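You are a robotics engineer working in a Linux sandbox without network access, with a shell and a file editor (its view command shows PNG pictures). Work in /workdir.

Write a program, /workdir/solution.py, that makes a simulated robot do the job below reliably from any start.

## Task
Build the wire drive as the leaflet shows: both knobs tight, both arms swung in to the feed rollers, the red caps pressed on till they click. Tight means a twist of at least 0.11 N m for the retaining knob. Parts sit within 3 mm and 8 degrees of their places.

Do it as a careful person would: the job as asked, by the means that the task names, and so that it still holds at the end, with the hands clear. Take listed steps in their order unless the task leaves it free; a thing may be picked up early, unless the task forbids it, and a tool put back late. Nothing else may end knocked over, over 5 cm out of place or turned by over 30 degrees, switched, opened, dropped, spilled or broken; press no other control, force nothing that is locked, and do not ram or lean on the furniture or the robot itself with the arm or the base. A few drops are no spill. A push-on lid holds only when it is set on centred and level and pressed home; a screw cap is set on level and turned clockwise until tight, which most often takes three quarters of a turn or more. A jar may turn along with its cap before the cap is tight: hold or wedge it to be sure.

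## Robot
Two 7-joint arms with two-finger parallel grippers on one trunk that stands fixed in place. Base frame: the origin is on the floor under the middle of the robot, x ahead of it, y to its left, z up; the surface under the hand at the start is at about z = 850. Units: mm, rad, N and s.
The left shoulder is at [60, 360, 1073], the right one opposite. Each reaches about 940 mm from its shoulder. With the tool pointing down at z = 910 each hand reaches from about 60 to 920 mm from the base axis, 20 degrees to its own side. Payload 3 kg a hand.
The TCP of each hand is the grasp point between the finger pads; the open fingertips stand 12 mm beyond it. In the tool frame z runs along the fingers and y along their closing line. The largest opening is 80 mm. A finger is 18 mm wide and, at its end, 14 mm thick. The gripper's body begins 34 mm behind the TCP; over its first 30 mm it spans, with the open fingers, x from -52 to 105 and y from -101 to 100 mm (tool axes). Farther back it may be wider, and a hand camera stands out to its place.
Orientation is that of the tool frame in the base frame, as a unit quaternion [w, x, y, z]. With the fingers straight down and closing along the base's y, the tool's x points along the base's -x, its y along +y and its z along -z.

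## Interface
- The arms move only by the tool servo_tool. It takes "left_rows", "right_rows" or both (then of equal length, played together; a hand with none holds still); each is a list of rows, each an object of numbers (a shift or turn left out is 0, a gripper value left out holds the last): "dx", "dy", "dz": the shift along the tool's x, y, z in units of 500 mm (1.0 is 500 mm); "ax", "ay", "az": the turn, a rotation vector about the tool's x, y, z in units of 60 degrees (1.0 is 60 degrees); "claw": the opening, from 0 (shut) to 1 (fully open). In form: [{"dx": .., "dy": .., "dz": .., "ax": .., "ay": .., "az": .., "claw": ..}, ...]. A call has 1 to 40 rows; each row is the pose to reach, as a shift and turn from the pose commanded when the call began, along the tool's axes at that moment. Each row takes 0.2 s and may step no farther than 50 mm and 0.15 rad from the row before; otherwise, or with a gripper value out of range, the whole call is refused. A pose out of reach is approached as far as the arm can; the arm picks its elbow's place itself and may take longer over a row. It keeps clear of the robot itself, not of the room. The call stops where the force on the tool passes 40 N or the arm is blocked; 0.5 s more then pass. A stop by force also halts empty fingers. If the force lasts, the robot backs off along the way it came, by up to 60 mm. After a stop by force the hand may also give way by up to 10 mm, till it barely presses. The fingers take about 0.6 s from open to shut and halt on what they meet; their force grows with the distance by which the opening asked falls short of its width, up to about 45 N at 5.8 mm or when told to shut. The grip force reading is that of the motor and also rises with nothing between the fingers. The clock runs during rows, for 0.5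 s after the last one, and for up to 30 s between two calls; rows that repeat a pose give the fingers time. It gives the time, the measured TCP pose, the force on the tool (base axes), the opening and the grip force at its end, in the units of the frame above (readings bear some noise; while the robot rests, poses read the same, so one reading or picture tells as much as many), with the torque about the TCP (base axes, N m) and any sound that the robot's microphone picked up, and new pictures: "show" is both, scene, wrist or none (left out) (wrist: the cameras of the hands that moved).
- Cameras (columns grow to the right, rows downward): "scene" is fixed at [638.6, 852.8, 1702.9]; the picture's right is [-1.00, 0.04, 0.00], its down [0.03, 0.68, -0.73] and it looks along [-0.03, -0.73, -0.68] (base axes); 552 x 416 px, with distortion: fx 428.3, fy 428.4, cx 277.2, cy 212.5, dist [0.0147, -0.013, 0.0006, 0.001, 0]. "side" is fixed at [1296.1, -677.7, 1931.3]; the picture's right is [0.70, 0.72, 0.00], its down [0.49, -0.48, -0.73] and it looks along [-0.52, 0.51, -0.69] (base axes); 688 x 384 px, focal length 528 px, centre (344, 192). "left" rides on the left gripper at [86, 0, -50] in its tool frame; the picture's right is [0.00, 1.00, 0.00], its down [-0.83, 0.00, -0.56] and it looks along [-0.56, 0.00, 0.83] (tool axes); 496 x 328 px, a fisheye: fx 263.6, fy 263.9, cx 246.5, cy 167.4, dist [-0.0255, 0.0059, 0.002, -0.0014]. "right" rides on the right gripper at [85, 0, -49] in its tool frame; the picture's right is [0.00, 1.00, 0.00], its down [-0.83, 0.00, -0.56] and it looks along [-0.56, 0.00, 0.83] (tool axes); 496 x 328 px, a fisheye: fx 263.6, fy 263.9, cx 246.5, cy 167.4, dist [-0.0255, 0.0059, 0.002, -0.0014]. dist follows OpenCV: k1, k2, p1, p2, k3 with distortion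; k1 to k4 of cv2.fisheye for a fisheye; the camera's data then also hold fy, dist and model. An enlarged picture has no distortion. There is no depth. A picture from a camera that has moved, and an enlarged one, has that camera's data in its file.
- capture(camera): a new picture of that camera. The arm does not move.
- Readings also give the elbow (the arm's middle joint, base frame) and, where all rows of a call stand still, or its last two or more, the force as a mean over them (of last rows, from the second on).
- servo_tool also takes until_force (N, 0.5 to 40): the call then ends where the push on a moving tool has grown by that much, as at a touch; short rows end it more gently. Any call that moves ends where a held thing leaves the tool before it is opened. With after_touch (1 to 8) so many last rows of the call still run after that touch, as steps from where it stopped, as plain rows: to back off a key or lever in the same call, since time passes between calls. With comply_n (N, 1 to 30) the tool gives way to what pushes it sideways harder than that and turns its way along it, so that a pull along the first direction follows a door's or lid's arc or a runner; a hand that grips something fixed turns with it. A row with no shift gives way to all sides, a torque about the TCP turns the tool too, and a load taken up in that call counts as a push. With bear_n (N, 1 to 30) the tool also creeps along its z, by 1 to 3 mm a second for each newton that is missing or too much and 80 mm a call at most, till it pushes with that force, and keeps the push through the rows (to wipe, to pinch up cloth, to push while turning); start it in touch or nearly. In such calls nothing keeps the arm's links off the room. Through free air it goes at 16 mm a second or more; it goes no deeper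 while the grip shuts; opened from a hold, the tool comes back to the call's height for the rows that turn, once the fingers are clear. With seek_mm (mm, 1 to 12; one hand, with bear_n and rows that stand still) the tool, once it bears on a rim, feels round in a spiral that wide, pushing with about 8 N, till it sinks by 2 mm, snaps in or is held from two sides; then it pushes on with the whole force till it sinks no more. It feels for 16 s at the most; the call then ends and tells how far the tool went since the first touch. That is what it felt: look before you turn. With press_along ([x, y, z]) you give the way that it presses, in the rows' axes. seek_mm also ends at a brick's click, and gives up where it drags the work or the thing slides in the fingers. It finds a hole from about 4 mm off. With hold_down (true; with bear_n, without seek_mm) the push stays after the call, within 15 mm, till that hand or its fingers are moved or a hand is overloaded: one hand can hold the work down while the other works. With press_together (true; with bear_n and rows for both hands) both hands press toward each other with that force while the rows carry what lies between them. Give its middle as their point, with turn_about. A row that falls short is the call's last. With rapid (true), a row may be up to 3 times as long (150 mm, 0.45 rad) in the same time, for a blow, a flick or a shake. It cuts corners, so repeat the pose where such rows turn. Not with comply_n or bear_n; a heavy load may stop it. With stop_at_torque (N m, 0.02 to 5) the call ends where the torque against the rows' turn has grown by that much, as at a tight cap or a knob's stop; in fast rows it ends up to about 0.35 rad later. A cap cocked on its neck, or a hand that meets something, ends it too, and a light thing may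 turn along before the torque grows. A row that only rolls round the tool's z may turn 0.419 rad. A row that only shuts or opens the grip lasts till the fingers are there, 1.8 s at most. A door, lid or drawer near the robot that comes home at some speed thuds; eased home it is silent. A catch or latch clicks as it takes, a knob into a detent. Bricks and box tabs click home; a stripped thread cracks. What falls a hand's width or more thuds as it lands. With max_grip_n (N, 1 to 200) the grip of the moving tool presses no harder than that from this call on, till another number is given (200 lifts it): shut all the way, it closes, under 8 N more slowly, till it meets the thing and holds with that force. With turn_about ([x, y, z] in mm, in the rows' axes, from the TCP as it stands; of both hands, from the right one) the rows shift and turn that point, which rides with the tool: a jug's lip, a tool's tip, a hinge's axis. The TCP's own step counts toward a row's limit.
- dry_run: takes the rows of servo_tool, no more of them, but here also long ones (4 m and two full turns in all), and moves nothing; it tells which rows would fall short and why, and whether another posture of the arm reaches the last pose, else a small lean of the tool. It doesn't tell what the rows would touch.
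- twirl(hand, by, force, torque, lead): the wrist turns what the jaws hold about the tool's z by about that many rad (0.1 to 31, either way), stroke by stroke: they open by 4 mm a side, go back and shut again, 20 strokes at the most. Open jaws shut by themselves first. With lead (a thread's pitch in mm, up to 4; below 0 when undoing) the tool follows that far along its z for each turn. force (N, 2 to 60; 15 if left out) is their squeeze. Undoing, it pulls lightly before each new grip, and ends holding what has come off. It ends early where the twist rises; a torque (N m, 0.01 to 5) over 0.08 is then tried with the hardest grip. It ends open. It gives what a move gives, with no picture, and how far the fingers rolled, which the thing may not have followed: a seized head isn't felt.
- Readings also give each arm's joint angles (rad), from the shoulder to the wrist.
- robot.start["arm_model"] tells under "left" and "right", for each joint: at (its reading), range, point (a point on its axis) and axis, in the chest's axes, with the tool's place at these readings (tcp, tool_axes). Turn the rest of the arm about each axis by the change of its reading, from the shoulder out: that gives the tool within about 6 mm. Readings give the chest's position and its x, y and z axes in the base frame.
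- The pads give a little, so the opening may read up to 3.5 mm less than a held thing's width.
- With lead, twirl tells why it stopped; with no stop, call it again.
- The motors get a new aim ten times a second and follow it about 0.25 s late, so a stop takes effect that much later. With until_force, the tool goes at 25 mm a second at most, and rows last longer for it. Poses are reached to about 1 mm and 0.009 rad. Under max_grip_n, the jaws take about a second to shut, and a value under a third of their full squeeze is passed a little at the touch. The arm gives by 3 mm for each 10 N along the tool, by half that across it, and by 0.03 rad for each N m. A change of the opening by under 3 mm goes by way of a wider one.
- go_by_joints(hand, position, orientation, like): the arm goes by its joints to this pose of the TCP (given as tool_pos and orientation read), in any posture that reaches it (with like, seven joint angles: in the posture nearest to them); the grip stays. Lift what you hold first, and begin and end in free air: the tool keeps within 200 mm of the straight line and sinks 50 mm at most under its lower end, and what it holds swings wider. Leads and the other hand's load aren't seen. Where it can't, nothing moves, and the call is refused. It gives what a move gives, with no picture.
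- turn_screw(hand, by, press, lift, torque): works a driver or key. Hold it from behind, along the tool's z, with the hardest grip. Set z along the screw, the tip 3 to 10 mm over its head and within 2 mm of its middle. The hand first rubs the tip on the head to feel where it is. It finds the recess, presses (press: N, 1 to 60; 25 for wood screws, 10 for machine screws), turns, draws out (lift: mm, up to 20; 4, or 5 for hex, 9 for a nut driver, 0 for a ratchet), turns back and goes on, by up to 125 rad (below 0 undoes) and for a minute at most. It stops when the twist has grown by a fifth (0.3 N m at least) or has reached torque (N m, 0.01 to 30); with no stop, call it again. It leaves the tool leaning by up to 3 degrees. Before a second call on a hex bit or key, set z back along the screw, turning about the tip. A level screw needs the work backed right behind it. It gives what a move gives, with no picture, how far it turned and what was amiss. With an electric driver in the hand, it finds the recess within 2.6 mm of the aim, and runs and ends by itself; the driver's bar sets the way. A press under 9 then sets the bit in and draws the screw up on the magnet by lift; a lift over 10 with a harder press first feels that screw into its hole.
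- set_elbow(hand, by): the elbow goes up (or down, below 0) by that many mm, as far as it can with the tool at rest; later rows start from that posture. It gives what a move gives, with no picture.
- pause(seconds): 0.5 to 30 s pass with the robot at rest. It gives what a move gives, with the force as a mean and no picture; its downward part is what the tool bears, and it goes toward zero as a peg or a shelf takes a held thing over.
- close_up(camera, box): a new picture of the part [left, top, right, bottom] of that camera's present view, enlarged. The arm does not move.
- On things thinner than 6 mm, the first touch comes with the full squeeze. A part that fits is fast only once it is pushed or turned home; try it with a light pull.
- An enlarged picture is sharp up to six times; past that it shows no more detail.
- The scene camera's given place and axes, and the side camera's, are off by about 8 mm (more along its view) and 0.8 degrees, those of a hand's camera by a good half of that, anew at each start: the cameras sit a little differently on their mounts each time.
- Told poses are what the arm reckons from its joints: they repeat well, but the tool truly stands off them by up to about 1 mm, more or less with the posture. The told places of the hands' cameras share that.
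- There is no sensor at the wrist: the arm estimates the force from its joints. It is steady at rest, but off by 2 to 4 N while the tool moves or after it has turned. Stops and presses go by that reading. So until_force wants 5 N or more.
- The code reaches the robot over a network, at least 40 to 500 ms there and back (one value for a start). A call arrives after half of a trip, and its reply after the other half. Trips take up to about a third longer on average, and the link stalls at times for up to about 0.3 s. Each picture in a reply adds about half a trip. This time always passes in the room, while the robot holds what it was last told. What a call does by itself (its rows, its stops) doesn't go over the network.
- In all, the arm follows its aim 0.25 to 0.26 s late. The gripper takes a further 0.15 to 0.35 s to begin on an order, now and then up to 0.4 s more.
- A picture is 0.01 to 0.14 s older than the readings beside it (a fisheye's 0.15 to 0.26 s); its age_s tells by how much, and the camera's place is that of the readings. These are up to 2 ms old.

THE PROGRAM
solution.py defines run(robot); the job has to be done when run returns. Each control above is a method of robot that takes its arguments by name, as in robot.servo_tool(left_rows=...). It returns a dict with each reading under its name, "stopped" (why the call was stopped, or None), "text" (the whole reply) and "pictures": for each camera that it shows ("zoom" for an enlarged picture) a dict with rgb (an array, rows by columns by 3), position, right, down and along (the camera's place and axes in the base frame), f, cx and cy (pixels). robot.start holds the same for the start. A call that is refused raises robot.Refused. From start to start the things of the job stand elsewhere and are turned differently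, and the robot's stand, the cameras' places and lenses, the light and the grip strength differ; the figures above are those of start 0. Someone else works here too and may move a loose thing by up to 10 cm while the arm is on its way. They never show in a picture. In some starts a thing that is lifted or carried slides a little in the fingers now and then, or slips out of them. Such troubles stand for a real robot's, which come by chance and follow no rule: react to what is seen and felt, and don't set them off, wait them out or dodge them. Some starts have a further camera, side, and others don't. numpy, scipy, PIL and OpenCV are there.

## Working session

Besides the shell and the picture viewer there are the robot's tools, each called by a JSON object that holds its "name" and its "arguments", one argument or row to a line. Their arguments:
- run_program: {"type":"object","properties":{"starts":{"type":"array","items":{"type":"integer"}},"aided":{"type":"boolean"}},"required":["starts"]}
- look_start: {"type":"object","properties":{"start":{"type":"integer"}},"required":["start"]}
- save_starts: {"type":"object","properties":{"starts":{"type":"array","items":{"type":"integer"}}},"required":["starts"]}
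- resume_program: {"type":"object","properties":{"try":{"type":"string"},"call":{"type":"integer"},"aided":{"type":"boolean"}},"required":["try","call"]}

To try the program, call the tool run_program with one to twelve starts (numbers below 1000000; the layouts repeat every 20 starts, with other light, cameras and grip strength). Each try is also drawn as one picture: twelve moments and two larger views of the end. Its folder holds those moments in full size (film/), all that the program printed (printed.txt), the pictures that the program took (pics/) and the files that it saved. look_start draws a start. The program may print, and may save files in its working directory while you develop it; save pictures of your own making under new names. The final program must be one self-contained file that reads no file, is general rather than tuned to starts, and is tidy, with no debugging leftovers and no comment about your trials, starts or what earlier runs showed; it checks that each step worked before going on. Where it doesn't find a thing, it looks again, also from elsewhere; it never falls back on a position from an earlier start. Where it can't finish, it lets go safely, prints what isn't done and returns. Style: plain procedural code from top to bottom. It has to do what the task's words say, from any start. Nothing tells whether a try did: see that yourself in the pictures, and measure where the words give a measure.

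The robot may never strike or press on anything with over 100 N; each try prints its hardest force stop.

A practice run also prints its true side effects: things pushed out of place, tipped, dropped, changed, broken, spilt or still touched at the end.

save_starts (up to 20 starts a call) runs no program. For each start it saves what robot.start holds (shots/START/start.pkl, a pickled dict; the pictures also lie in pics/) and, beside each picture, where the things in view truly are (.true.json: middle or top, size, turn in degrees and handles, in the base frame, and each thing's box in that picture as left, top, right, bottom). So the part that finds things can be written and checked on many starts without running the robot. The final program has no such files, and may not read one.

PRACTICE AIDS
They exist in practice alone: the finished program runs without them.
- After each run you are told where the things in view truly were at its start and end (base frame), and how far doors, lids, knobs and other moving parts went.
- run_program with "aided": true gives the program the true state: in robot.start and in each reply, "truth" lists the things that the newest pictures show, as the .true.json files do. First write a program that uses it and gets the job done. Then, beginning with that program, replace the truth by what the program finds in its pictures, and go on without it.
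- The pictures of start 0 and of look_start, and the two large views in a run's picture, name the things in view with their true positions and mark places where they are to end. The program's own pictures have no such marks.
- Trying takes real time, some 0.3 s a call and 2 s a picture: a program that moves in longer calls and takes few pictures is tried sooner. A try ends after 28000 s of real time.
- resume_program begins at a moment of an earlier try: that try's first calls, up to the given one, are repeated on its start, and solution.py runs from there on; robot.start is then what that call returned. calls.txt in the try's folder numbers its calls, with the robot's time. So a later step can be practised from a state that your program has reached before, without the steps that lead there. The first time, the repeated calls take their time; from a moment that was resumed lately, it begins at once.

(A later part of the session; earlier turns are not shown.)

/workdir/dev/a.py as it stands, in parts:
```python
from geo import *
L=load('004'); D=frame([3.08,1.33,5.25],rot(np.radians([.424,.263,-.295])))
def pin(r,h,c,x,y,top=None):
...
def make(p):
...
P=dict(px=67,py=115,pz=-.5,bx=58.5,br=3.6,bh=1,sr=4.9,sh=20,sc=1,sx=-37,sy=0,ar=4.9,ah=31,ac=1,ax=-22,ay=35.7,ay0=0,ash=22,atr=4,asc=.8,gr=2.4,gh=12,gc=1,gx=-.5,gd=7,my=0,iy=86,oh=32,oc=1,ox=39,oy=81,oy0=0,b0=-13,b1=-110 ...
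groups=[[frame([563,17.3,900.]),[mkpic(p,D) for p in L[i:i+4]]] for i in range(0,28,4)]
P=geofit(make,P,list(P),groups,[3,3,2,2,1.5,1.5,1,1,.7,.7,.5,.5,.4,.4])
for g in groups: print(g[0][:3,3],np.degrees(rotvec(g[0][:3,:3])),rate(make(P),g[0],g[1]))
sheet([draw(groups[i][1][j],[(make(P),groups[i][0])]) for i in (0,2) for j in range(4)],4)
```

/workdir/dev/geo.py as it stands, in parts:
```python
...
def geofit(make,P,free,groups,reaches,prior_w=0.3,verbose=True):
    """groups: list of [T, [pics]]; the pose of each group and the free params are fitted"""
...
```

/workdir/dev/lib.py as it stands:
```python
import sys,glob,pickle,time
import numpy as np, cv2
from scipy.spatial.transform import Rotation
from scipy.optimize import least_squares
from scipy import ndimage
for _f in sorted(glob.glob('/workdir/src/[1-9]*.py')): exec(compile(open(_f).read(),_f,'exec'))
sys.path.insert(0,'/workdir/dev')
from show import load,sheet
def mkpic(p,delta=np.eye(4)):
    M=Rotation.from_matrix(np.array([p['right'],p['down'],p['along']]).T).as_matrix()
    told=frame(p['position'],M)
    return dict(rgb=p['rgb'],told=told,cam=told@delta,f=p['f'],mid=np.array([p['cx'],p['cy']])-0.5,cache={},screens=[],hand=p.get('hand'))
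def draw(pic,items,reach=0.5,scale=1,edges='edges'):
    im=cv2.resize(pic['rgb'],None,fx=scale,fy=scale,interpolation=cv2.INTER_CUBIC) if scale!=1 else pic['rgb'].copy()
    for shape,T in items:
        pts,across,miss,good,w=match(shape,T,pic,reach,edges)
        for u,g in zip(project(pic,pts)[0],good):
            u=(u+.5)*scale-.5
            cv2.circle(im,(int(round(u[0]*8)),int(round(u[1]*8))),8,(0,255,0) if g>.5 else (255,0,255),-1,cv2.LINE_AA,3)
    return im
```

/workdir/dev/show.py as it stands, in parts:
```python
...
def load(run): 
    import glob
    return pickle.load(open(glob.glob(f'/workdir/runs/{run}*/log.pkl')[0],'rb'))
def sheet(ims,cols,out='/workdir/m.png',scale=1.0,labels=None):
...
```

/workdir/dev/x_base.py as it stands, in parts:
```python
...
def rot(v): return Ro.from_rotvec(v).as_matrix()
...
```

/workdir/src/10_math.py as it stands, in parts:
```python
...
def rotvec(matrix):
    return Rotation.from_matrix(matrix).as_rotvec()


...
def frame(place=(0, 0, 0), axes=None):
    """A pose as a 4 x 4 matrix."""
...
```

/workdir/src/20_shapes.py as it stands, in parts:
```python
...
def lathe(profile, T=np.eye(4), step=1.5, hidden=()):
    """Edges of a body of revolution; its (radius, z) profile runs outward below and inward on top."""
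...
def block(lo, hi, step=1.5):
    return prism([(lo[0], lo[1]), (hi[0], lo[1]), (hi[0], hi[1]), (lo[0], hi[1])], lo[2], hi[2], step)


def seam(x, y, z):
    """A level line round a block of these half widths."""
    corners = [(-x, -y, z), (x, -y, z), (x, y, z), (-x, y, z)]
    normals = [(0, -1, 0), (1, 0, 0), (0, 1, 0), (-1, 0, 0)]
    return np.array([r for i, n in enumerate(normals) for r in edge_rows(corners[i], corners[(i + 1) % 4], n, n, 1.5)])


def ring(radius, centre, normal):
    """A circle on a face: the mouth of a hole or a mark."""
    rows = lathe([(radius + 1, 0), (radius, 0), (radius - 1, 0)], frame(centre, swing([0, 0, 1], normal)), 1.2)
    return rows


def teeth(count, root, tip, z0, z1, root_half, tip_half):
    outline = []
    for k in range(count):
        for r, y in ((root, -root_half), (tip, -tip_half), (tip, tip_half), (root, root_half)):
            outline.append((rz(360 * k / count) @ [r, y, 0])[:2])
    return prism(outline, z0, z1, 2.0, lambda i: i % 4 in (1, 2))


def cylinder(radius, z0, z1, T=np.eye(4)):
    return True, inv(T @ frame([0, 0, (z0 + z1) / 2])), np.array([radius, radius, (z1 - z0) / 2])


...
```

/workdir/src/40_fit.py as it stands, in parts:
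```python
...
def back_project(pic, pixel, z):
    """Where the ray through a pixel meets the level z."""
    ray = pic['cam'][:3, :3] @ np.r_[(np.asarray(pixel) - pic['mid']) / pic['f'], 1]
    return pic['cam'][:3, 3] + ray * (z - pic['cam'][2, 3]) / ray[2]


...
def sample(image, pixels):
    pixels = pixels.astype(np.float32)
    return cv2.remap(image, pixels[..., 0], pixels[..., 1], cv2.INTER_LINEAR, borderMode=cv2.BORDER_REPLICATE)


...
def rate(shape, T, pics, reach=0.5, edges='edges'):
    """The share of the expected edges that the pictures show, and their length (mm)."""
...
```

View /workdir/m.png

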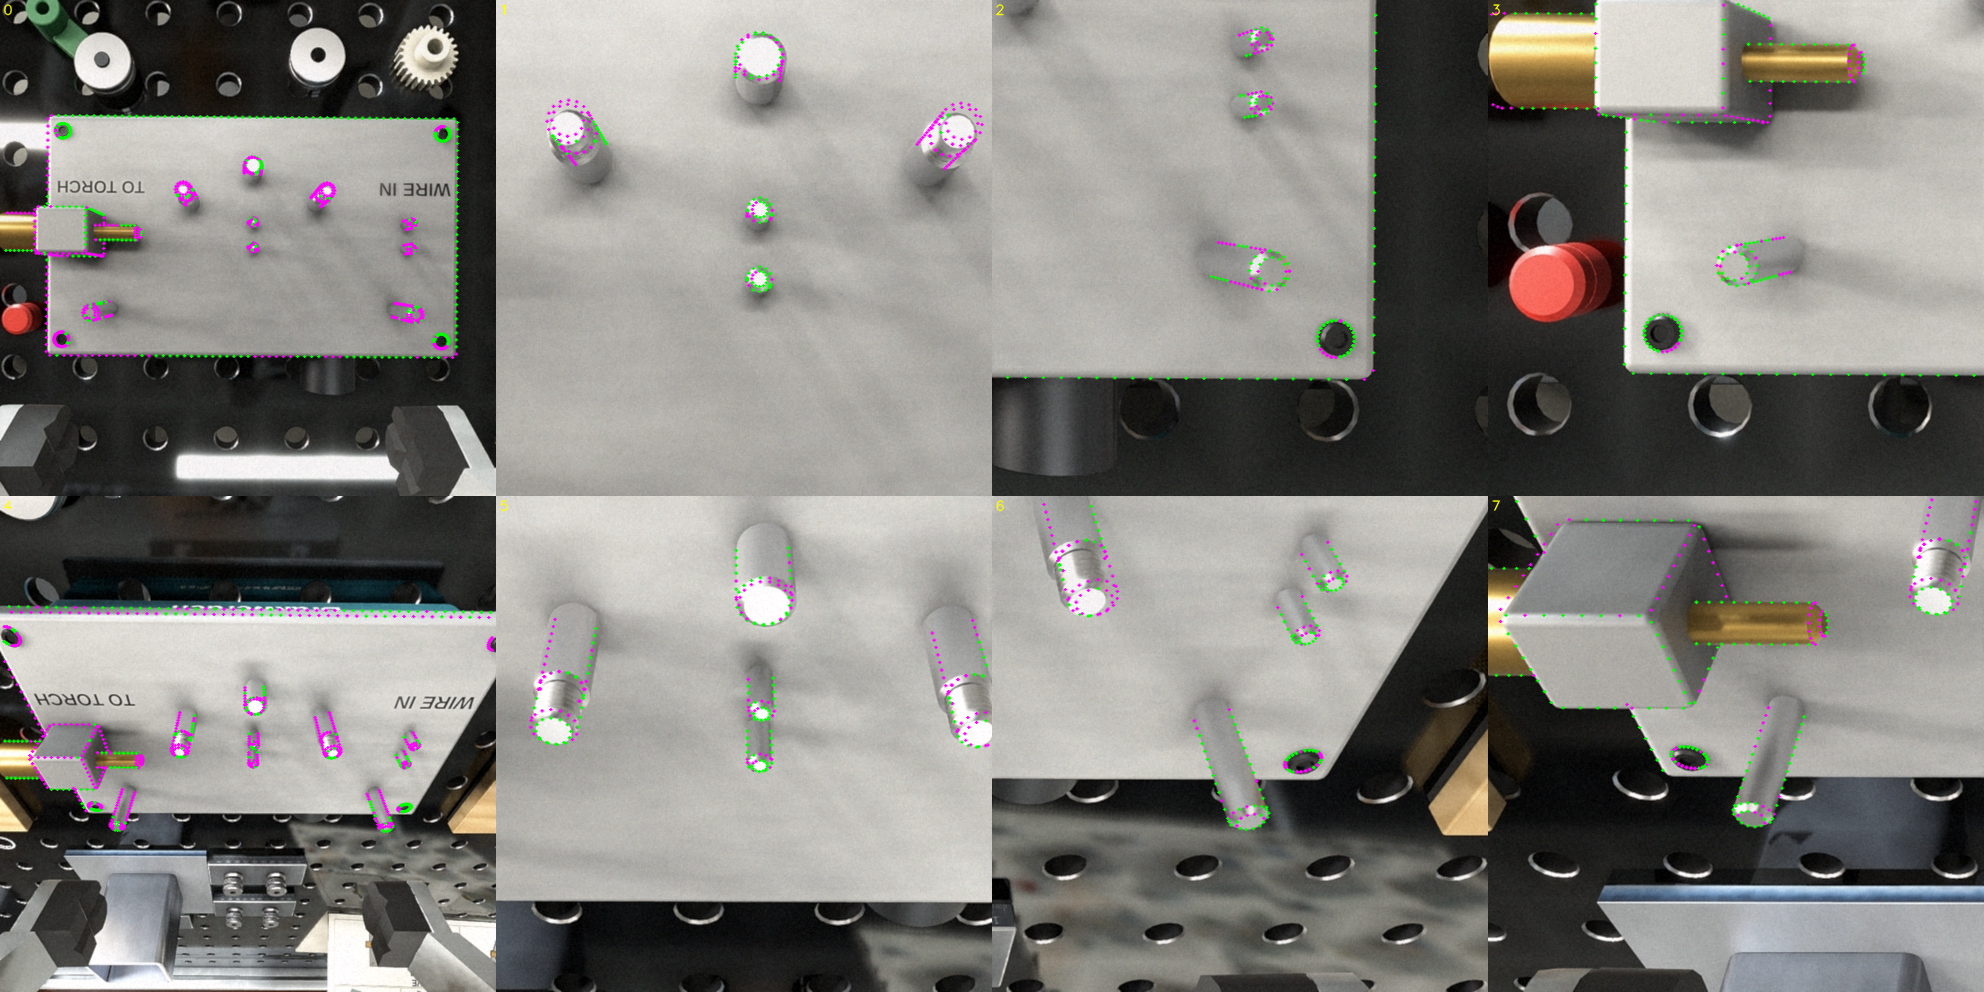

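```bash
cd /workdir/dev; python3 - <<'E'
s=open('a.py').read()
s=s.replace('sy*107','sy*110').replace("frame([3.08,1.33,5.25]","frame([3.08,1.33,-1.1]")
i=s.index('P=dict('); j=s.index('\n',i)
s=s[:i]+"P=dict(px=70,py=120,pz=-1,bx=60.2,br=4.1,bh=.5,sr=4.9,sh=18.5,sc=1,sx=-36,sy=0,ar=4.9,ah=30,ac=1,ax=-21,ay=36,ay0=0,ash=22,atr=3.9,asc=.8,gr=2.4,gh=12,gc=1,gx=0,gd=7,my=0,iy=88,oh=31,oc=1,ox=42,oy=82,oy0=0,b0=-12,b1=-112,b2=12,b3=-86,b4=27,tz=16,tr=3.9,t1=-61,n0=-135,nr=10); P['or']=3.9"+s[j:]
s=s.replace('[3,3,2,2,1.5,1.5,1,1,.7,.7,.5,.5,.4,.4]','[1.5,1.5,1,1,.7,.7,.5,.5,.4,.4]').replace("P=geofit(","geofit(make,P,['px'],groups,[3,3,2,2,1.5,1]);P=geofit(")
s=s.replace("for i in (0,2) for j in range(4)],4)","for i in (0,2,5) for j in (1,2)],3)")
s+='''
# hole pitch
pic=groups[0][1][0]; Hs=dict(edges=np.vstack([ring(8,[0,0,0],[0,0,1])]),solids=[])
for u in [(84,437),(155,437),(226,437),(296,437),(367,437),(13,85),(228,85),(369,85)]:
    X=back_project(pic,u,850); T=fit(Hs,frame(X),[pic],[3,3,2,2,1.5],(frame(X),np.diag([0,0,1e5,1e8,1e8,1e8]))); print(T[:3,3])
'''
open('a.py','w').write(s)
E
python3 a.py
```

```text
{'px': 69.7}
{'px': 70.11, 'py': 120.03, 'pz': -2.99, 'bx': 60.21, 'br': 4.24, 'bh': 0.21, 'sr': 5.01, 'sh': 17.91, 'sc': 1.2, 'sx': -35.77, 'sy': 0.04, 'ar': 4.42, 'ah': 30.52, 'ac': 0.71, 'ax': -19.45, 'ay': 35.97, 'ay0': -0.13, 'ash': 20.33, 'atr': 3.62, 'asc': 0.02, 'gr': 2.51, 'gh': 11.76, 'gc': 0.93, 'gx': 0.19, 'gd': 6.99, 'my': 0.08, 'iy': 87.9, 'oh': 30.78, 'oc': 1.21, 'ox': 42.14, 'oy': 81.88, 'oy0': 0.01, 'b0': -11.61, 'b1': -111.79, 'b2': 12.08, 'b3': -85.89, 'b4': 26.75, 'tz': 15.83, 'tr': 3.94, 't1': -61.17, 'n0': -133.67, 'nr': 9.99, 'or': 4.0}
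[562.23  17.24 901.03] [-0.01  0.16  0.04] (0.5209975424441254, 2035.0160546449993)
[561.62  17.4  901.31] [-0.07 -0.01 -0.01] (0.5185264157290455, 2246.539831056632)
[561.91  17.21 901.22] [-0.11 -0.03 -0.06] (0.4251420245997924, 2265.1777243003985)
[561.94  17.38 901.19] [-0.03  0.12 -0.03] (0.4676920495283714, 1946.3247532190692)
[562.05  16.86 901.06] [-0.11 -0.11 -0.  ] (0.5336763112256128, 2035.4390705600645)
[562.08  18.03 901.45] [ 0.18 -0.04  0.04] (0.44294160662762166, 1967.6050862604866)
[562.51  16.84 901.09] [-0.19 -0.03 -0.01] (0.43556137070825407, 2064.329093297195)
[698.96 -99.16 850.  ]
[698.66 -49.11 850.  ]
[699.05   0.61 850.  ]
[699.05  50.21 850.  ]
[698.91 100.35 850.  ]
[ 450.47 -149.36  850.  ]
[450.41   0.94 850.  ]
[448.79  99.83 850.  ]
```

View /workdir/m.png

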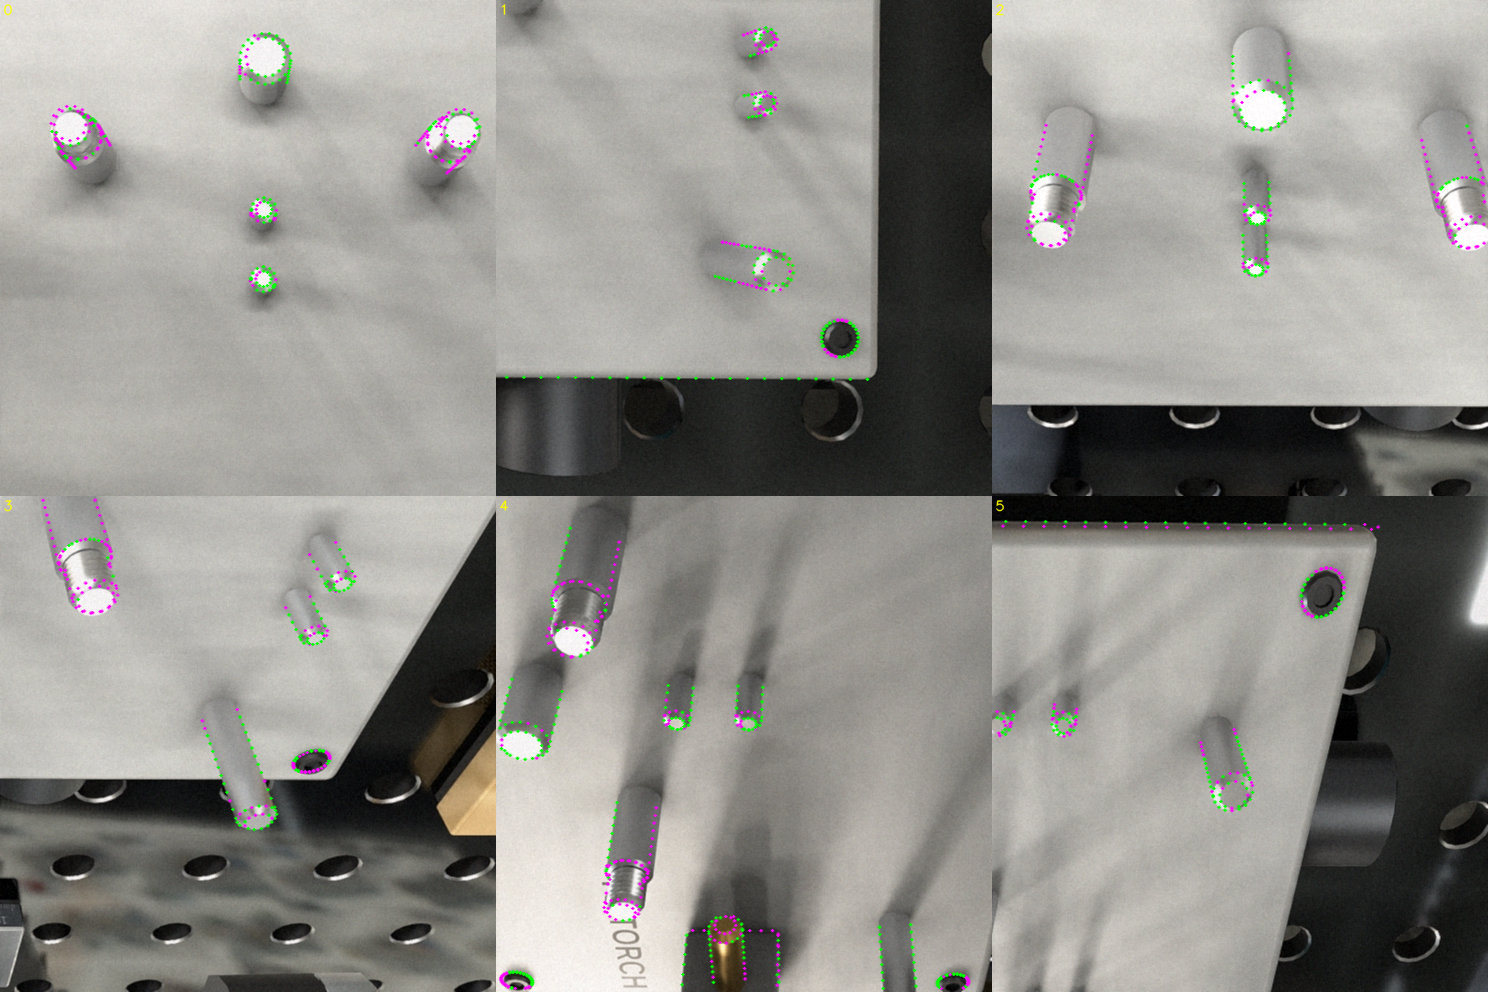

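```bash
cd /workdir/dev; python3 - <<'E'
s=open('a.py').read()
s=s.replace("ar=4.9,ah=30,ac=1,ax=-21","ar=5,ah=29,ac=1,ax=-18.2").replace("ash=22,atr=3.9,asc=.8","ash=21,atr=4,asc=.6").replace("sh=18.5","sh=18").replace("pz=-1,","pz=-1,")
s=s.replace("P=geofit(make,P,list(P)","P=geofit(make,P,[k for k in P if k not in('gh','pz')]").replace("[1.5,1.5,1,1,.7,.7,.5,.5,.4,.4]","[1,1,1,.7,.7,.7,.5,.5,.4,.4,.3,.3]")
s=s[:s.index('sheet(')]+"sheet([draw(groups[i][1][j],[(make(P),groups[i][0])],scale=2)[y:y+420,x:x+420] for i,j,x,y in ((0,1,0,100),(2,1,0,150),(5,1,50,500),(0,2,400,400))],4)"
open('a.py','w').write(s)
E
python3 a.py; cp ../m.png ../m1.png
cat > b.py <<'E'
from geo import *
L=load('005'); D=frame([3.08,1.33,-1.1],rot(np.radians([.424,.263,-.295])))
def pics(i,j): return [mkpic(p,D if p['hand']=='left' else np.eye(4)) for p in L[i:j]]
def m_pinion(p): return dict(edges=np.vstack([teeth(24,p['root'],p['tip'],0,p['h'],p['rh'],p['th']),lathe([(p['hr']+1,p['h']),(p['hr'],p['h']),(p['hr'],20-p['c']),(p['hr']-p['c'],20),(p['b']+p['bc'],20),(p['b'],20-p['bc']),(p['b'],10)])]),solids=[cylinder(p['root']+.7,0,p['h']),cylinder(p['hr'],0,20-p['c'])])
def m_gear(p): return dict(edges=np.vstack([teeth(28,p['root'],p['tip'],0,p['h'],p['rh'],p['th']),ring(p['b'],[0,0,p['h']],[0,0,1])]),solids=[cylinder(p['root']+.7,0,p['h'])])
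def m_roller(p): return dict(edges=np.vstack([lathe([(0,0),(p['r']-p['c'],0),(p['r'],p['c']),(p['r'],6-p['g']),(p['r']-p['g'],6),(p['r'],6+p['g']),(p['r'],12-p['c']),(p['r']-p['c'],12),(0,12)]),ring(p['b'],[0,0,12],[0,0,1])]),solids=[cylinder(p['r'],0,12)])
def m_cap(p): return dict(edges=lathe([(0,0),(p['r']-p['c0'],0),(p['r'],p['c0']),(p['r'],p['s']),(p['r'],p['h']-p['c']),(p['r']-p['c2'],p['h']),(0,p['h'])]),solids=[cylinder(p['r'],0,p['h']-p['c'])])
def m_arm(p):
    Tr=frame([p['L'],0,0])
    return dict(edges=np.vstack([lathe([(0,0),(p['r']-.5,0),(p['r'],.5),(p['r'],p['h']-.5),(p['r']-.5,p['h']),(p['b'],p['h']),(p['b'],0)]),block([0,-p['w'],0],[p['L'],p['w'],p['t']]),
      lathe([(0,p['z0']),(p['R']-.6,p['z0']),(p['R'],p['z0']+.6),(p['R'],p['z1']-.6),(p['R']-.6,p['z1']),(0,p['z1'])],Tr),lathe([(6,p['z1']),(p['k'],p['z1']),(p['k'],p['kz']),(0,p['kz'])],Tr)]),
      solids=[cylinder(p['r'],0,p['h']),box([0,-p['w'],0],[p['L'],p['w'],p['t']]),cylinder(p['R'],p['z0'],p['z1'],Tr),cylinder(p['k'],0,p['kz'],Tr)])
def m_inlet(p):
    Tt=frame([0,0,p['tz']],ry(90))
    return dict(edges=np.vstack([block([-p['x'],-p['y'],0],[p['x'],p['y'],p['h']]),seam(p['x'],p['y'],p['s']),lathe([(p['r']+1,p['x']),(p['r'],p['x']),(p['r'],p['l']-p['c']),(p['r']-p['c'],p['l']),(0,p['l'])],Tt)]),solids=[box([-p['x'],-p['y'],0],[p['x'],p['y'],p['h']]),cylinder(p['r'],0,p['l']-p['c'],Tt)])
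def m_middle(p): return dict(edges=np.vstack([block([-p['x'],-p['y'],0],[p['x'],p['y'],p['h']]),seam(p['x'],p['y'],p['s'])]+[ring(p['d'],[s*p['x'],0,p['tz']],[s,0,0]) for s in(-1,1)]),solids=[box([-p['x'],-p['y'],0],[p['x'],p['y'],p['h']])])
def spin(sh,T,ps,n):
    return max((T@frame(axes=rz(a)) for a in np.arange(12)*30/n),key=lambda T:rate(sh,T,ps,1)[0])
out=[]
for name,mk,P,T,ps,n in [('pinion',m_pinion,dict(root=16.5,tip=19.3,h=10,rh=1.3,th=.5,hr=9,c=.6,b=5.25,bc=.6),frame([433,137,850],rz(95)),pics(3,6),24),
   ('gear',m_gear,dict(root=19.3,tip=22.3,h=10,rh=1.3,th=.5,b=5.25),frame([576,380,866],rz(1)),pics(6,9),28),
   ('cap',m_cap,dict(r=10,c0=.5,s=7,h=16,c=2,c2=2),frame([509,222,866]),pics(12,15),0),
   ('arm',m_arm,dict(L=51.5,r=11,h=22,b=4.3,w=9,t=9,z0=10,z1=22,R=18.5,k=5,kz=24),frame(np.array([667,326,866])+rz(-78)@[-29.5,0,0],rz(-78)),pics(9,12),0),
   ('inlet',m_inlet,dict(x=10,y=13,h=30,s=13,tz=16,r=4,l=28,c=1.5),frame(np.array([422,250,850])+rz(157)@[-9,0,0],rz(157)),pics(0,3),0)]:
    sh=mk(P)
    if n: T=spin(sh,T,ps,n)
    T=fit(sh,T,ps,[2,1.5,1.5,1,1]); G=[[T,[p]] for p in ps]; G=[[T,ps]]
    print(name); P=geofit(mk,P,list(P),G,[1.5,1.5,1,1,.7,.7,.5,.5,.4]); T=G[0][0]; print(T[:3,3],np.degrees(rotvec(T[:3,:3])),rate(mk(P),T,ps))
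    out+=[draw(p,[(mk(P),T)]) for p in ps[1:]]
sheet(out,5,scale=.8)
E
python3 b.py
```

```text
{'px': 69.7}
{'px': 69.56, 'py': 119.34, 'bx': 60.23, 'br': 4.18, 'bh': 0.4, 'sr': 5.0, 'sh': 18.51, 'sc': 1.2, 'sx': -35.67, 'sy': 0.06, 'ar': 4.98, 'ah': 30.87, 'ac': 0.94, 'ax': -18.71, 'ay': 35.87, 'ay0': 0.05, 'ash': 21.9, 'atr': 3.92, 'asc': 0.99, 'gr': 2.49, 'gc': 0.7, 'gx': 0.21, 'gd': 6.98, 'my': 0.11, 'iy': 87.74, 'oh': 31.44, 'oc': 1.2, 'ox': 42.01, 'oy': 81.64, 'oy0': 0.02, 'b0': -11.44, 'b1': -111.45, 'b2': 12.02, 'b3': -85.63, 'b4': 27.37, 'tz': 16.4, 'tr': 3.94, 't1': -61.0, 'n0': -133.36, 'nr': 9.98, 'or': 3.99}
[562.33  17.21 900.87] [-0.03  0.05  0.03] (0.6181424537023766, 2684.452453093786)
[561.33  17.36 901.05] [-0.07  0.12  0.01] (0.6346705824803391, 3072.595117591506)
[561.65  17.16 900.89] [-0.1  -0.01 -0.03] (0.5795269073146061, 3048.512809713991)
[561.72  17.77 901.25] [0.04 0.2  0.01] (0.502604727448206, 2548.9275006034145)
[561.77  16.39 901.15] [-0.22  0.07 -0.03] (0.6237831799315647, 2643.629296128007)
[562.12  18.47 901.25] [-0.03  0.05  0.01] (0.5538014722857021, 2686.1964210407177)
[562.51  16.56 900.75] [-0.07 -0.09 -0.01] (0.5641585530735196, 2840.6933302622238)
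pinion
{'root': 16.82, 'tip': 19.52, 'h': 9.75, 'rh': 1.29, 'th': 0.64, 'hr': 9.57, 'c': -0.2, 'b': 5.24, 'bc': 0.09}
[432.25 136.45 849.58] [  2.09   3.68 105.09] (0.42537655575014754, 1495.7037749002213)
gear
{'root': 19.37, 'tip': 22.24, 'h': 10.07, 'rh': 1.35, 'th': 0.63, 'b': 5.21}
[576.38 380.6  866.48] [ 0.06  0.2  13.9 ] (0.7632484449659923, 1295.3521287906306)
cap
{'r': 10.1, 'c0': -0.01, 's': 8.39, 'h': 16.25, 'c': 2.08, 'c2': 2.03}
[509.29 221.7  865.25] [ 0.1   0.37 11.96] (0.6833413507644551, 505.3404045202356)
arm
{'L': 51.6, 'r': 10.96, 'h': 21.91, 'b': 4.28, 'w': 8.96, 't': 8.35, 'z0': 9.62, 'z1': 21.75, 'R': 18.51, 'k': 5.0, 'kz': 23.21}
[661.21 355.35 866.42] [ -0.13  -0.18 -78.25] (0.6945260681218149, 1476.419617020089)
inlet
{'x': 9.97, 'y': 12.83, 'h': 29.84, 's': 12.4, 'tz': 16.38, 'r': 4.05, 'l': 28.28, 'c': 2.04}
[430.8  246.69 850.15] [  0.01   1.03 157.14] (0.682260048817918, 649.5609443140518)
```

View /workdir/m1.png

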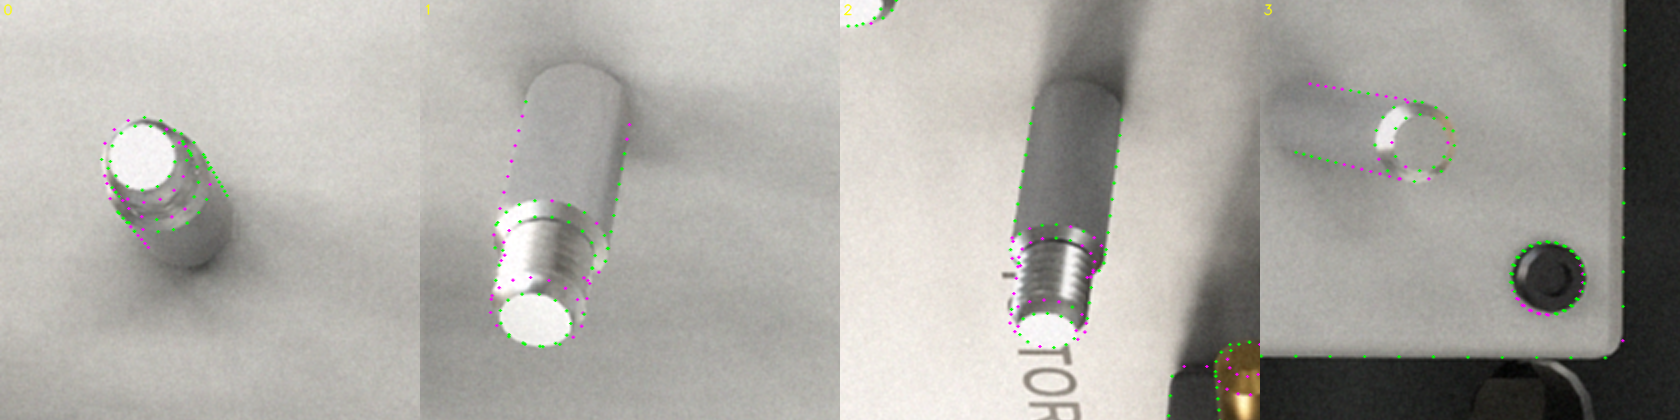

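View /workdir/m.png

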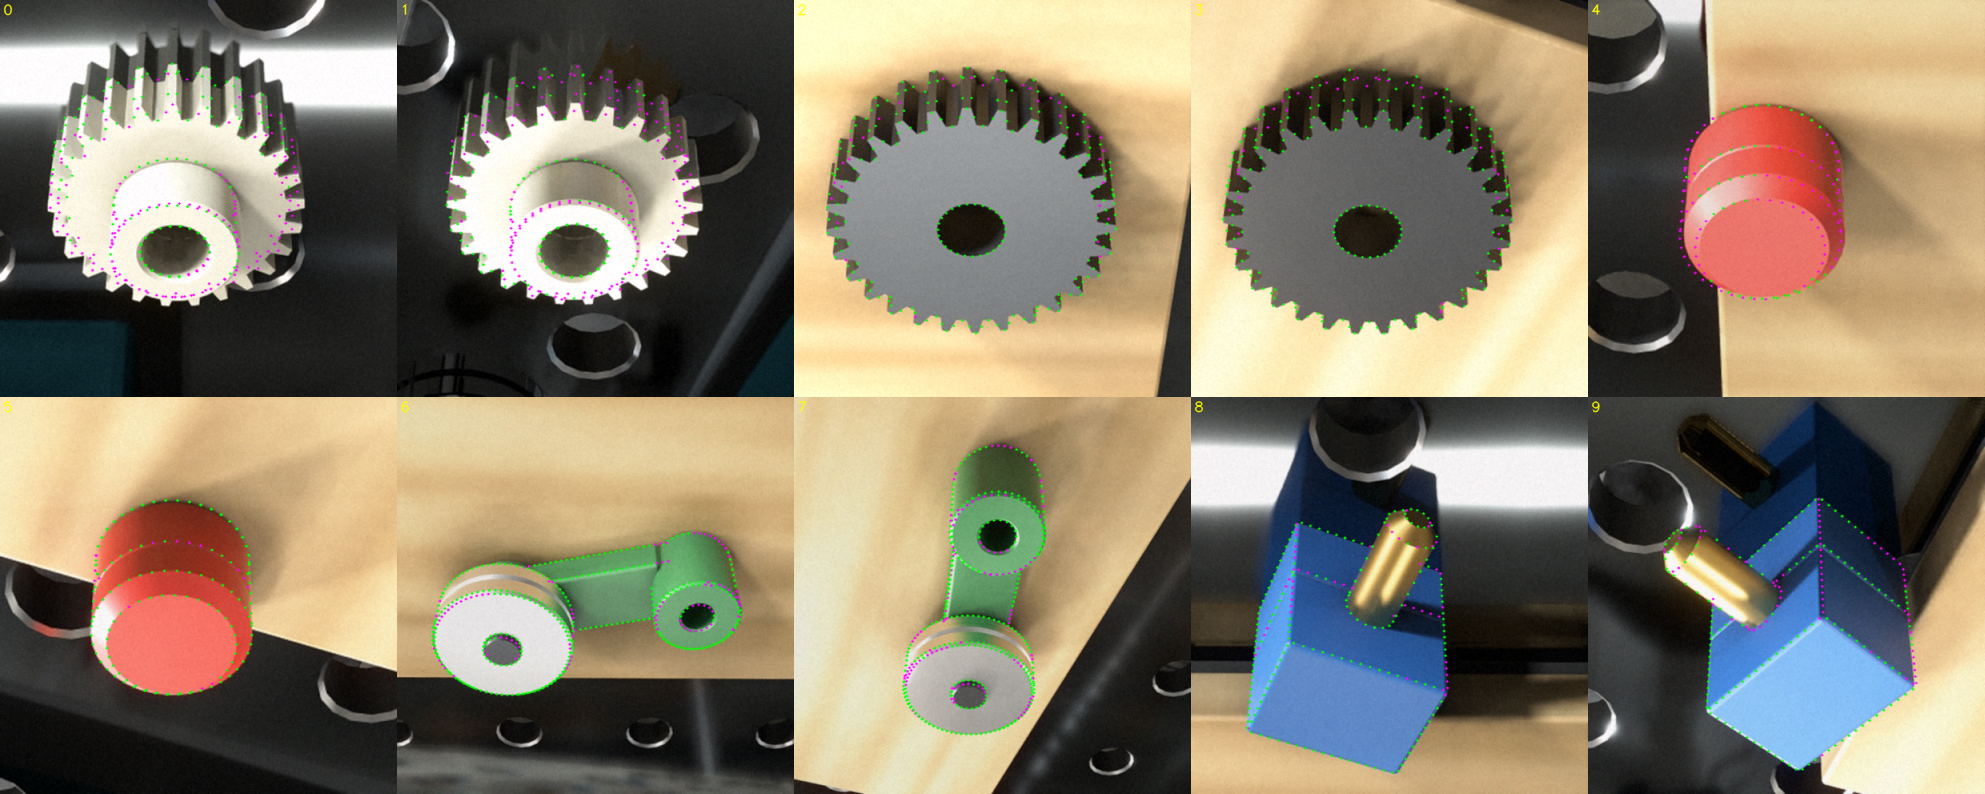

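```bash
cd /workdir/dev; python3 - <<'E'
s=open('b.py').read()
open('mk.py','w').write(s[:s.index('out=[]')].replace("L=load('005');","L=None;"))
E
cat > b.py <<'E'
from mk import *
def m_knob(p): return dict(edges=lathe([(p['b'],8),(p['b'],p['bc']),(p['b']+p['bc'],0),(p['cr']-p['cc'],0),(p['cr'],p['cc']),(p['cr'],p['z1']),(p['r']-p['c'],p['z1']),(p['r'],p['z1']+p['c']),(p['r'],p['z2']-p['c']),(p['r']-p['c'],p['z2']),(p['r'],p['z2']+p['c']),(p['r'],p['h']-p['c']),(p['r']-p['c'],p['h']),(0,p['h'])],step=1),solids=[cylinder(p['cr'],0,p['z1']),cylinder(p['r'],p['z1'],p['h'])],shrink=.7)
def best(sh,X,Rs,pic,mid):
    c=[]
    for R in Rs:
        for d in [(0,0),(4,0),(-4,0),(0,4),(0,-4),(4,4),(-4,4),(4,-4),(-4,-4)]:
            T=frame(np.array(X)+[*d,0]-R@mid,R); T=fit(sh,T,[pic],[4,3,2,1.5,1,1,.7],(T,np.diag([0,0,.3,500,500,5]))); q,l=rate(sh,T,[pic]); c.append(((q-.3)*l,T))
    return max(c,key=lambda a:a[0])[1]
out=[]
P=dict(b=4.2,bc=.8,cr=9,cc=.5,z1=5,r=14,c=.6,z2=11.5,h=18); G=[]
for run,idx,Rs in (('005',(21,22,23),[np.eye(3)]),('006_start26',(42,43),[rx(180)]),('006_start32',(40,41),[rx(180)]),('006_start31',(42,43),[rz(a)@ry(90) for a in(180,)])):
    L=load(run)
    for i in idx:
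        pic=mkpic(L[i]); X=L[i]['thing']['centre'] if 'thing' in L[i] else [625,-259,875]
        G.append([best(m_knob(P),X,Rs,pic,np.array([0,0,9])),[pic]])
P=geofit(m_knob,P,[k for k in P if k not in('r','h')],G,[1,1,.7,.7,.5,.5,.4,.3,.3]); out+=[draw(g[1][0],[(m_knob(P),g[0])]) for g in G[1::2]+G[-1:]]
P=dict(r=18.5,c=.6,g=1,b=5.25); G=[]; L=load('005')
for i in (18,19,20):
    pic=mkpic(L[i]); G.append([best(m_roller(P),[526,-231,872],[np.eye(3)],pic,np.array([0,0,6])),[pic]])
P=geofit(m_roller,P,['c','g','b'],G,[1,1,.7,.7,.5,.5,.4,.3,.3]); out+=[draw(g[1][0],[(m_roller(P),g[0])]) for g in G[1:2]]
P=dict(x=8,y=13,h=30,s=12.5,tz=16,d=1.6); G=[]
for i in (15,16,17):
    pic=mkpic(L[i]); G.append([best(m_middle(P),[648,-311,881],[rz(83)],pic,np.array([0,0,15])),[pic]])
L=load('006_start32')
for i in (32,33):
    pic=mkpic(L[i]); G.append([best(m_middle(P),[640,-326,858],[rz(-80)@ry(90),rz(-100)@ry(90)],pic,np.array([0,0,15])),[pic]])
P=geofit(m_middle,P,['x','y','s','tz','d'],G,[1,1,.7,.7,.5,.5,.4,.3,.3]); out+=[draw(g[1][0],[(m_middle(P),g[0])]) for g in G[2:4]]
P=dict(root=16.5,tip=19.3,h=10,rh=1.3,th=.6,hr=9.3,c=.6,b=5.2,bc=.6); G=[]; L=load('005')
for i in (3,4,5):
    pic=mkpic(L[i],D); G.append([best(m_pinion(P),[433,137,860],[rz(a) for a in (0,5,10)],pic,np.array([0,0,10])),[pic]])
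P=geofit(m_pinion,P,[k for k in P if k!='tip'],G,[1,1,.7,.7,.5,.5,.4,.3,.3]); out+=[draw(g[1][0],[(m_pinion(P),g[0])]) for g in G[:2]]
sheet(out,5,scale=.8)
E
python3 b.py
```

```text
{'b': 4.38, 'bc': 0.61, 'cr': 9.01, 'cc': 0.6, 'z1': 4.99, 'c': 0.52, 'z2': 10.94}
{'c': 0.62, 'g': 1.02, 'b': 5.24}
{'x': 7.89, 'y': 12.77, 's': 12.88, 'tz': 15.93, 'd': 1.57}
{'root': 16.4, 'h': 9.29, 'rh': 1.41, 'th': 0.56, 'hr': 9.36, 'c': -0.0, 'b': 5.19, 'bc': 0.59}
```

View /workdir/m.png

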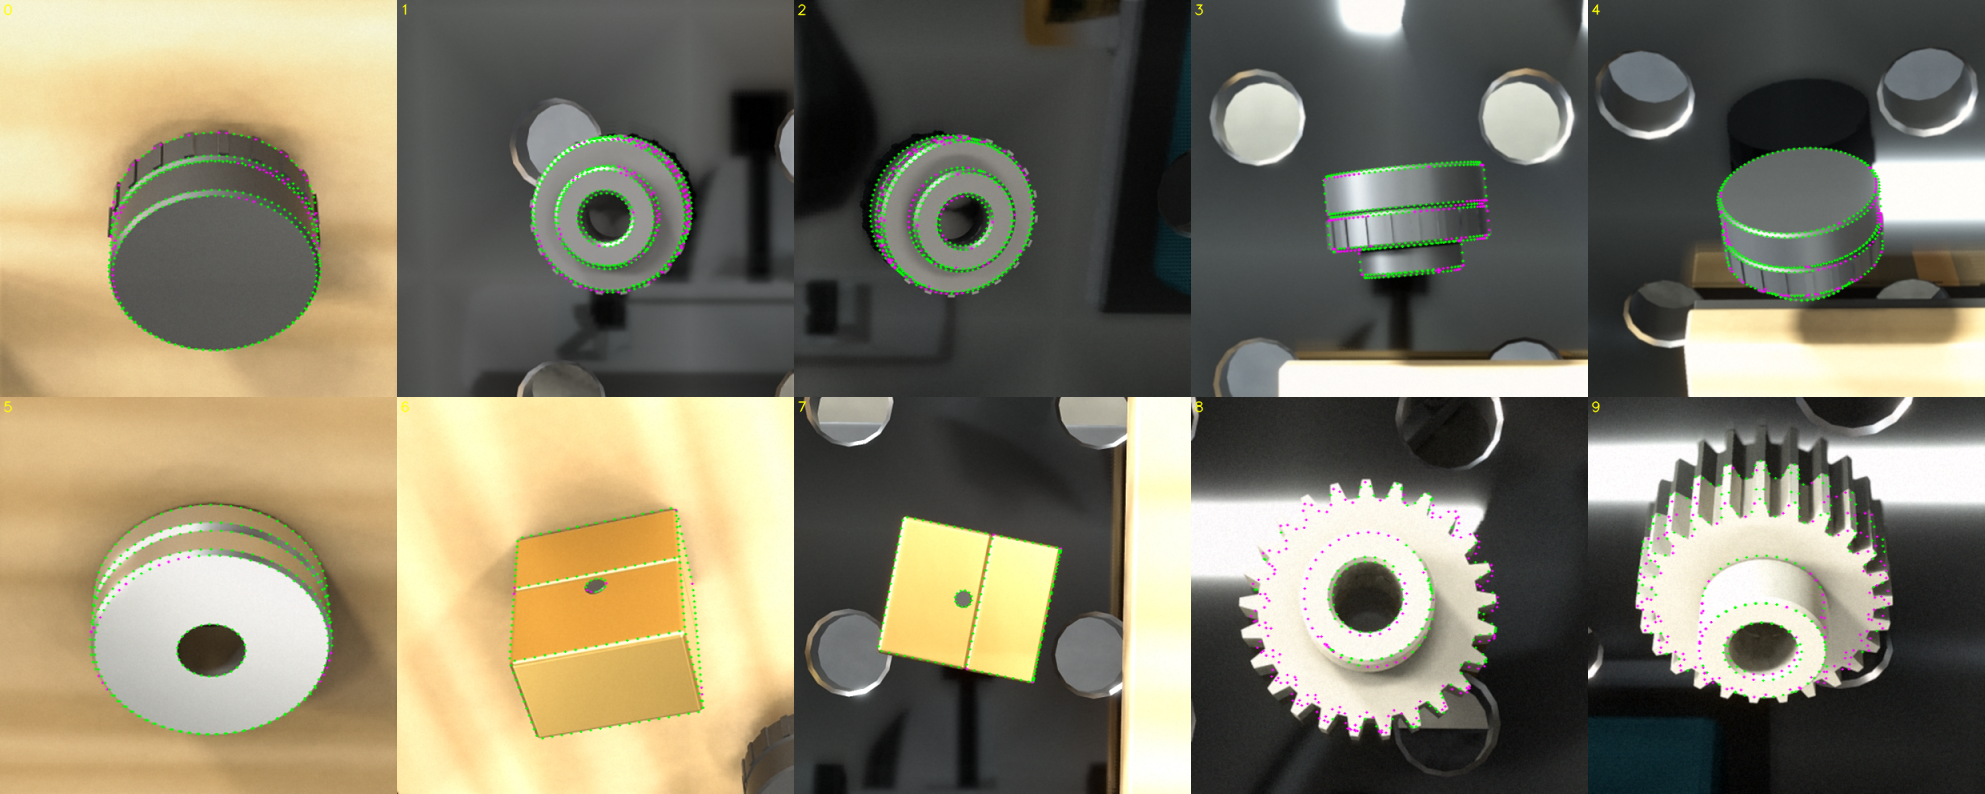

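```bash
cd /workdir/dev; cat > b.py <<'E'
from mk import *
L=load('005')
for i,c,r in ((3,(220,265),150),(6,(221,258),172)):
    a=np.arange(720)*np.pi/360; v=sample(L[i]['rgb'].mean(2).astype(np.float32),np.array(c)+r*np.c_[np.cos(a),np.sin(a)][None])[0]
    f=np.abs(np.fft.rfft(v)); print(15+np.argsort(-f[15:40])[:3])
def m_pinion(p): return dict(edges=np.vstack([teeth(25,p['root'],p['tip'],0,p['h'],p['rh'],p['th']),lathe([(p['hr']+1,p['h']),(p['hr'],p['h']),(p['hr'],p['H']-p['c']),(p['hr']-p['c'],p['H']),(p['b']+p['bc'],p['H']),(p['b'],p['H']-p['bc']),(p['b'],10)])]),solids=[cylinder(p['root']+.7,0,p['h']),cylinder(p['hr'],0,20-p['c'])])
P=dict(root=17.3,tip=20.2,h=10,rh=1.35,th=.6,hr=9.7,c=.6,b=5.25,bc=.6,H=20); G=[]
for i in (3,4,5):
    pic=mkpic(L[i],D); sh=m_pinion(P)
    T=max((fit(sh,frame([433,137,850],rz(a)),[pic],[2,1.5,1,1,.7,.7]) for a in (0,3,6,9,12)),key=lambda T:rate(sh,T,[pic])[0]); G.append([T,[pic]])
P=geofit(m_pinion,P,[k for k in P if k!='b'],G,[1,1,.7,.7,.5,.5,.4,.3,.3])
for g in G: print(g[0][:3,3],np.degrees(rotvec(g[0][:3,:3])),rate(m_pinion(P),g[0],g[1]))
P=dict(root=19.4,tip=22.25,h=10,rh=1.35,th=.6,b=5.25); G=[]
for i in (6,7,8):
    pic=mkpic(L[i],D); sh=m_gear(P); G.append([fit(sh,frame([576.4,380.6,866.4],rz(13.9)),[pic],[1,1,.7,.7]),[pic]])
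P=geofit(m_gear,P,[k for k in P if k!='h'],G,[1,1,.7,.7,.5,.5,.4,.3,.3])
for g in G: print(g[0][:3,3],np.degrees(rotvec(g[0][:3,:3])),rate(m_gear(P),g[0],g[1]))
E
python3 b.py
```

```text
[25 24 21]
[27 28 29]
{'root': 17.25, 'tip': 20.19, 'h': 10.06, 'rh': 1.36, 'th': 0.65, 'hr': 10.09, 'c': 0.63, 'bc': 0.62, 'H': 20.16}
[433.39 137.19 849.22] [-0.06  0.29  8.51] (0.7516522902196134, 475.7249252038404)
[433.47 136.96 849.9 ] [-0.16  0.27  8.6 ] (0.7258659199416414, 580.654179141545)
[433.4  136.85 849.91] [0.03 0.14 8.69] (0.7460513464859854, 583.5397619233443)
{'root': 19.32, 'tip': 22.19, 'rh': 1.34, 'th': 0.63, 'b': 5.21}
[576.37 380.79 866.71] [-0.04  0.32 13.81] (0.8495223490387883, 343.113666718755)
[575.77 380.48 867.19] [-0.07  0.27 13.76] (0.8118325517513018, 478.5542678913756)
[576.37 380.82 866.83] [ 0.17  0.14 14.01] (0.7718845377720235, 476.06748328315916)
```

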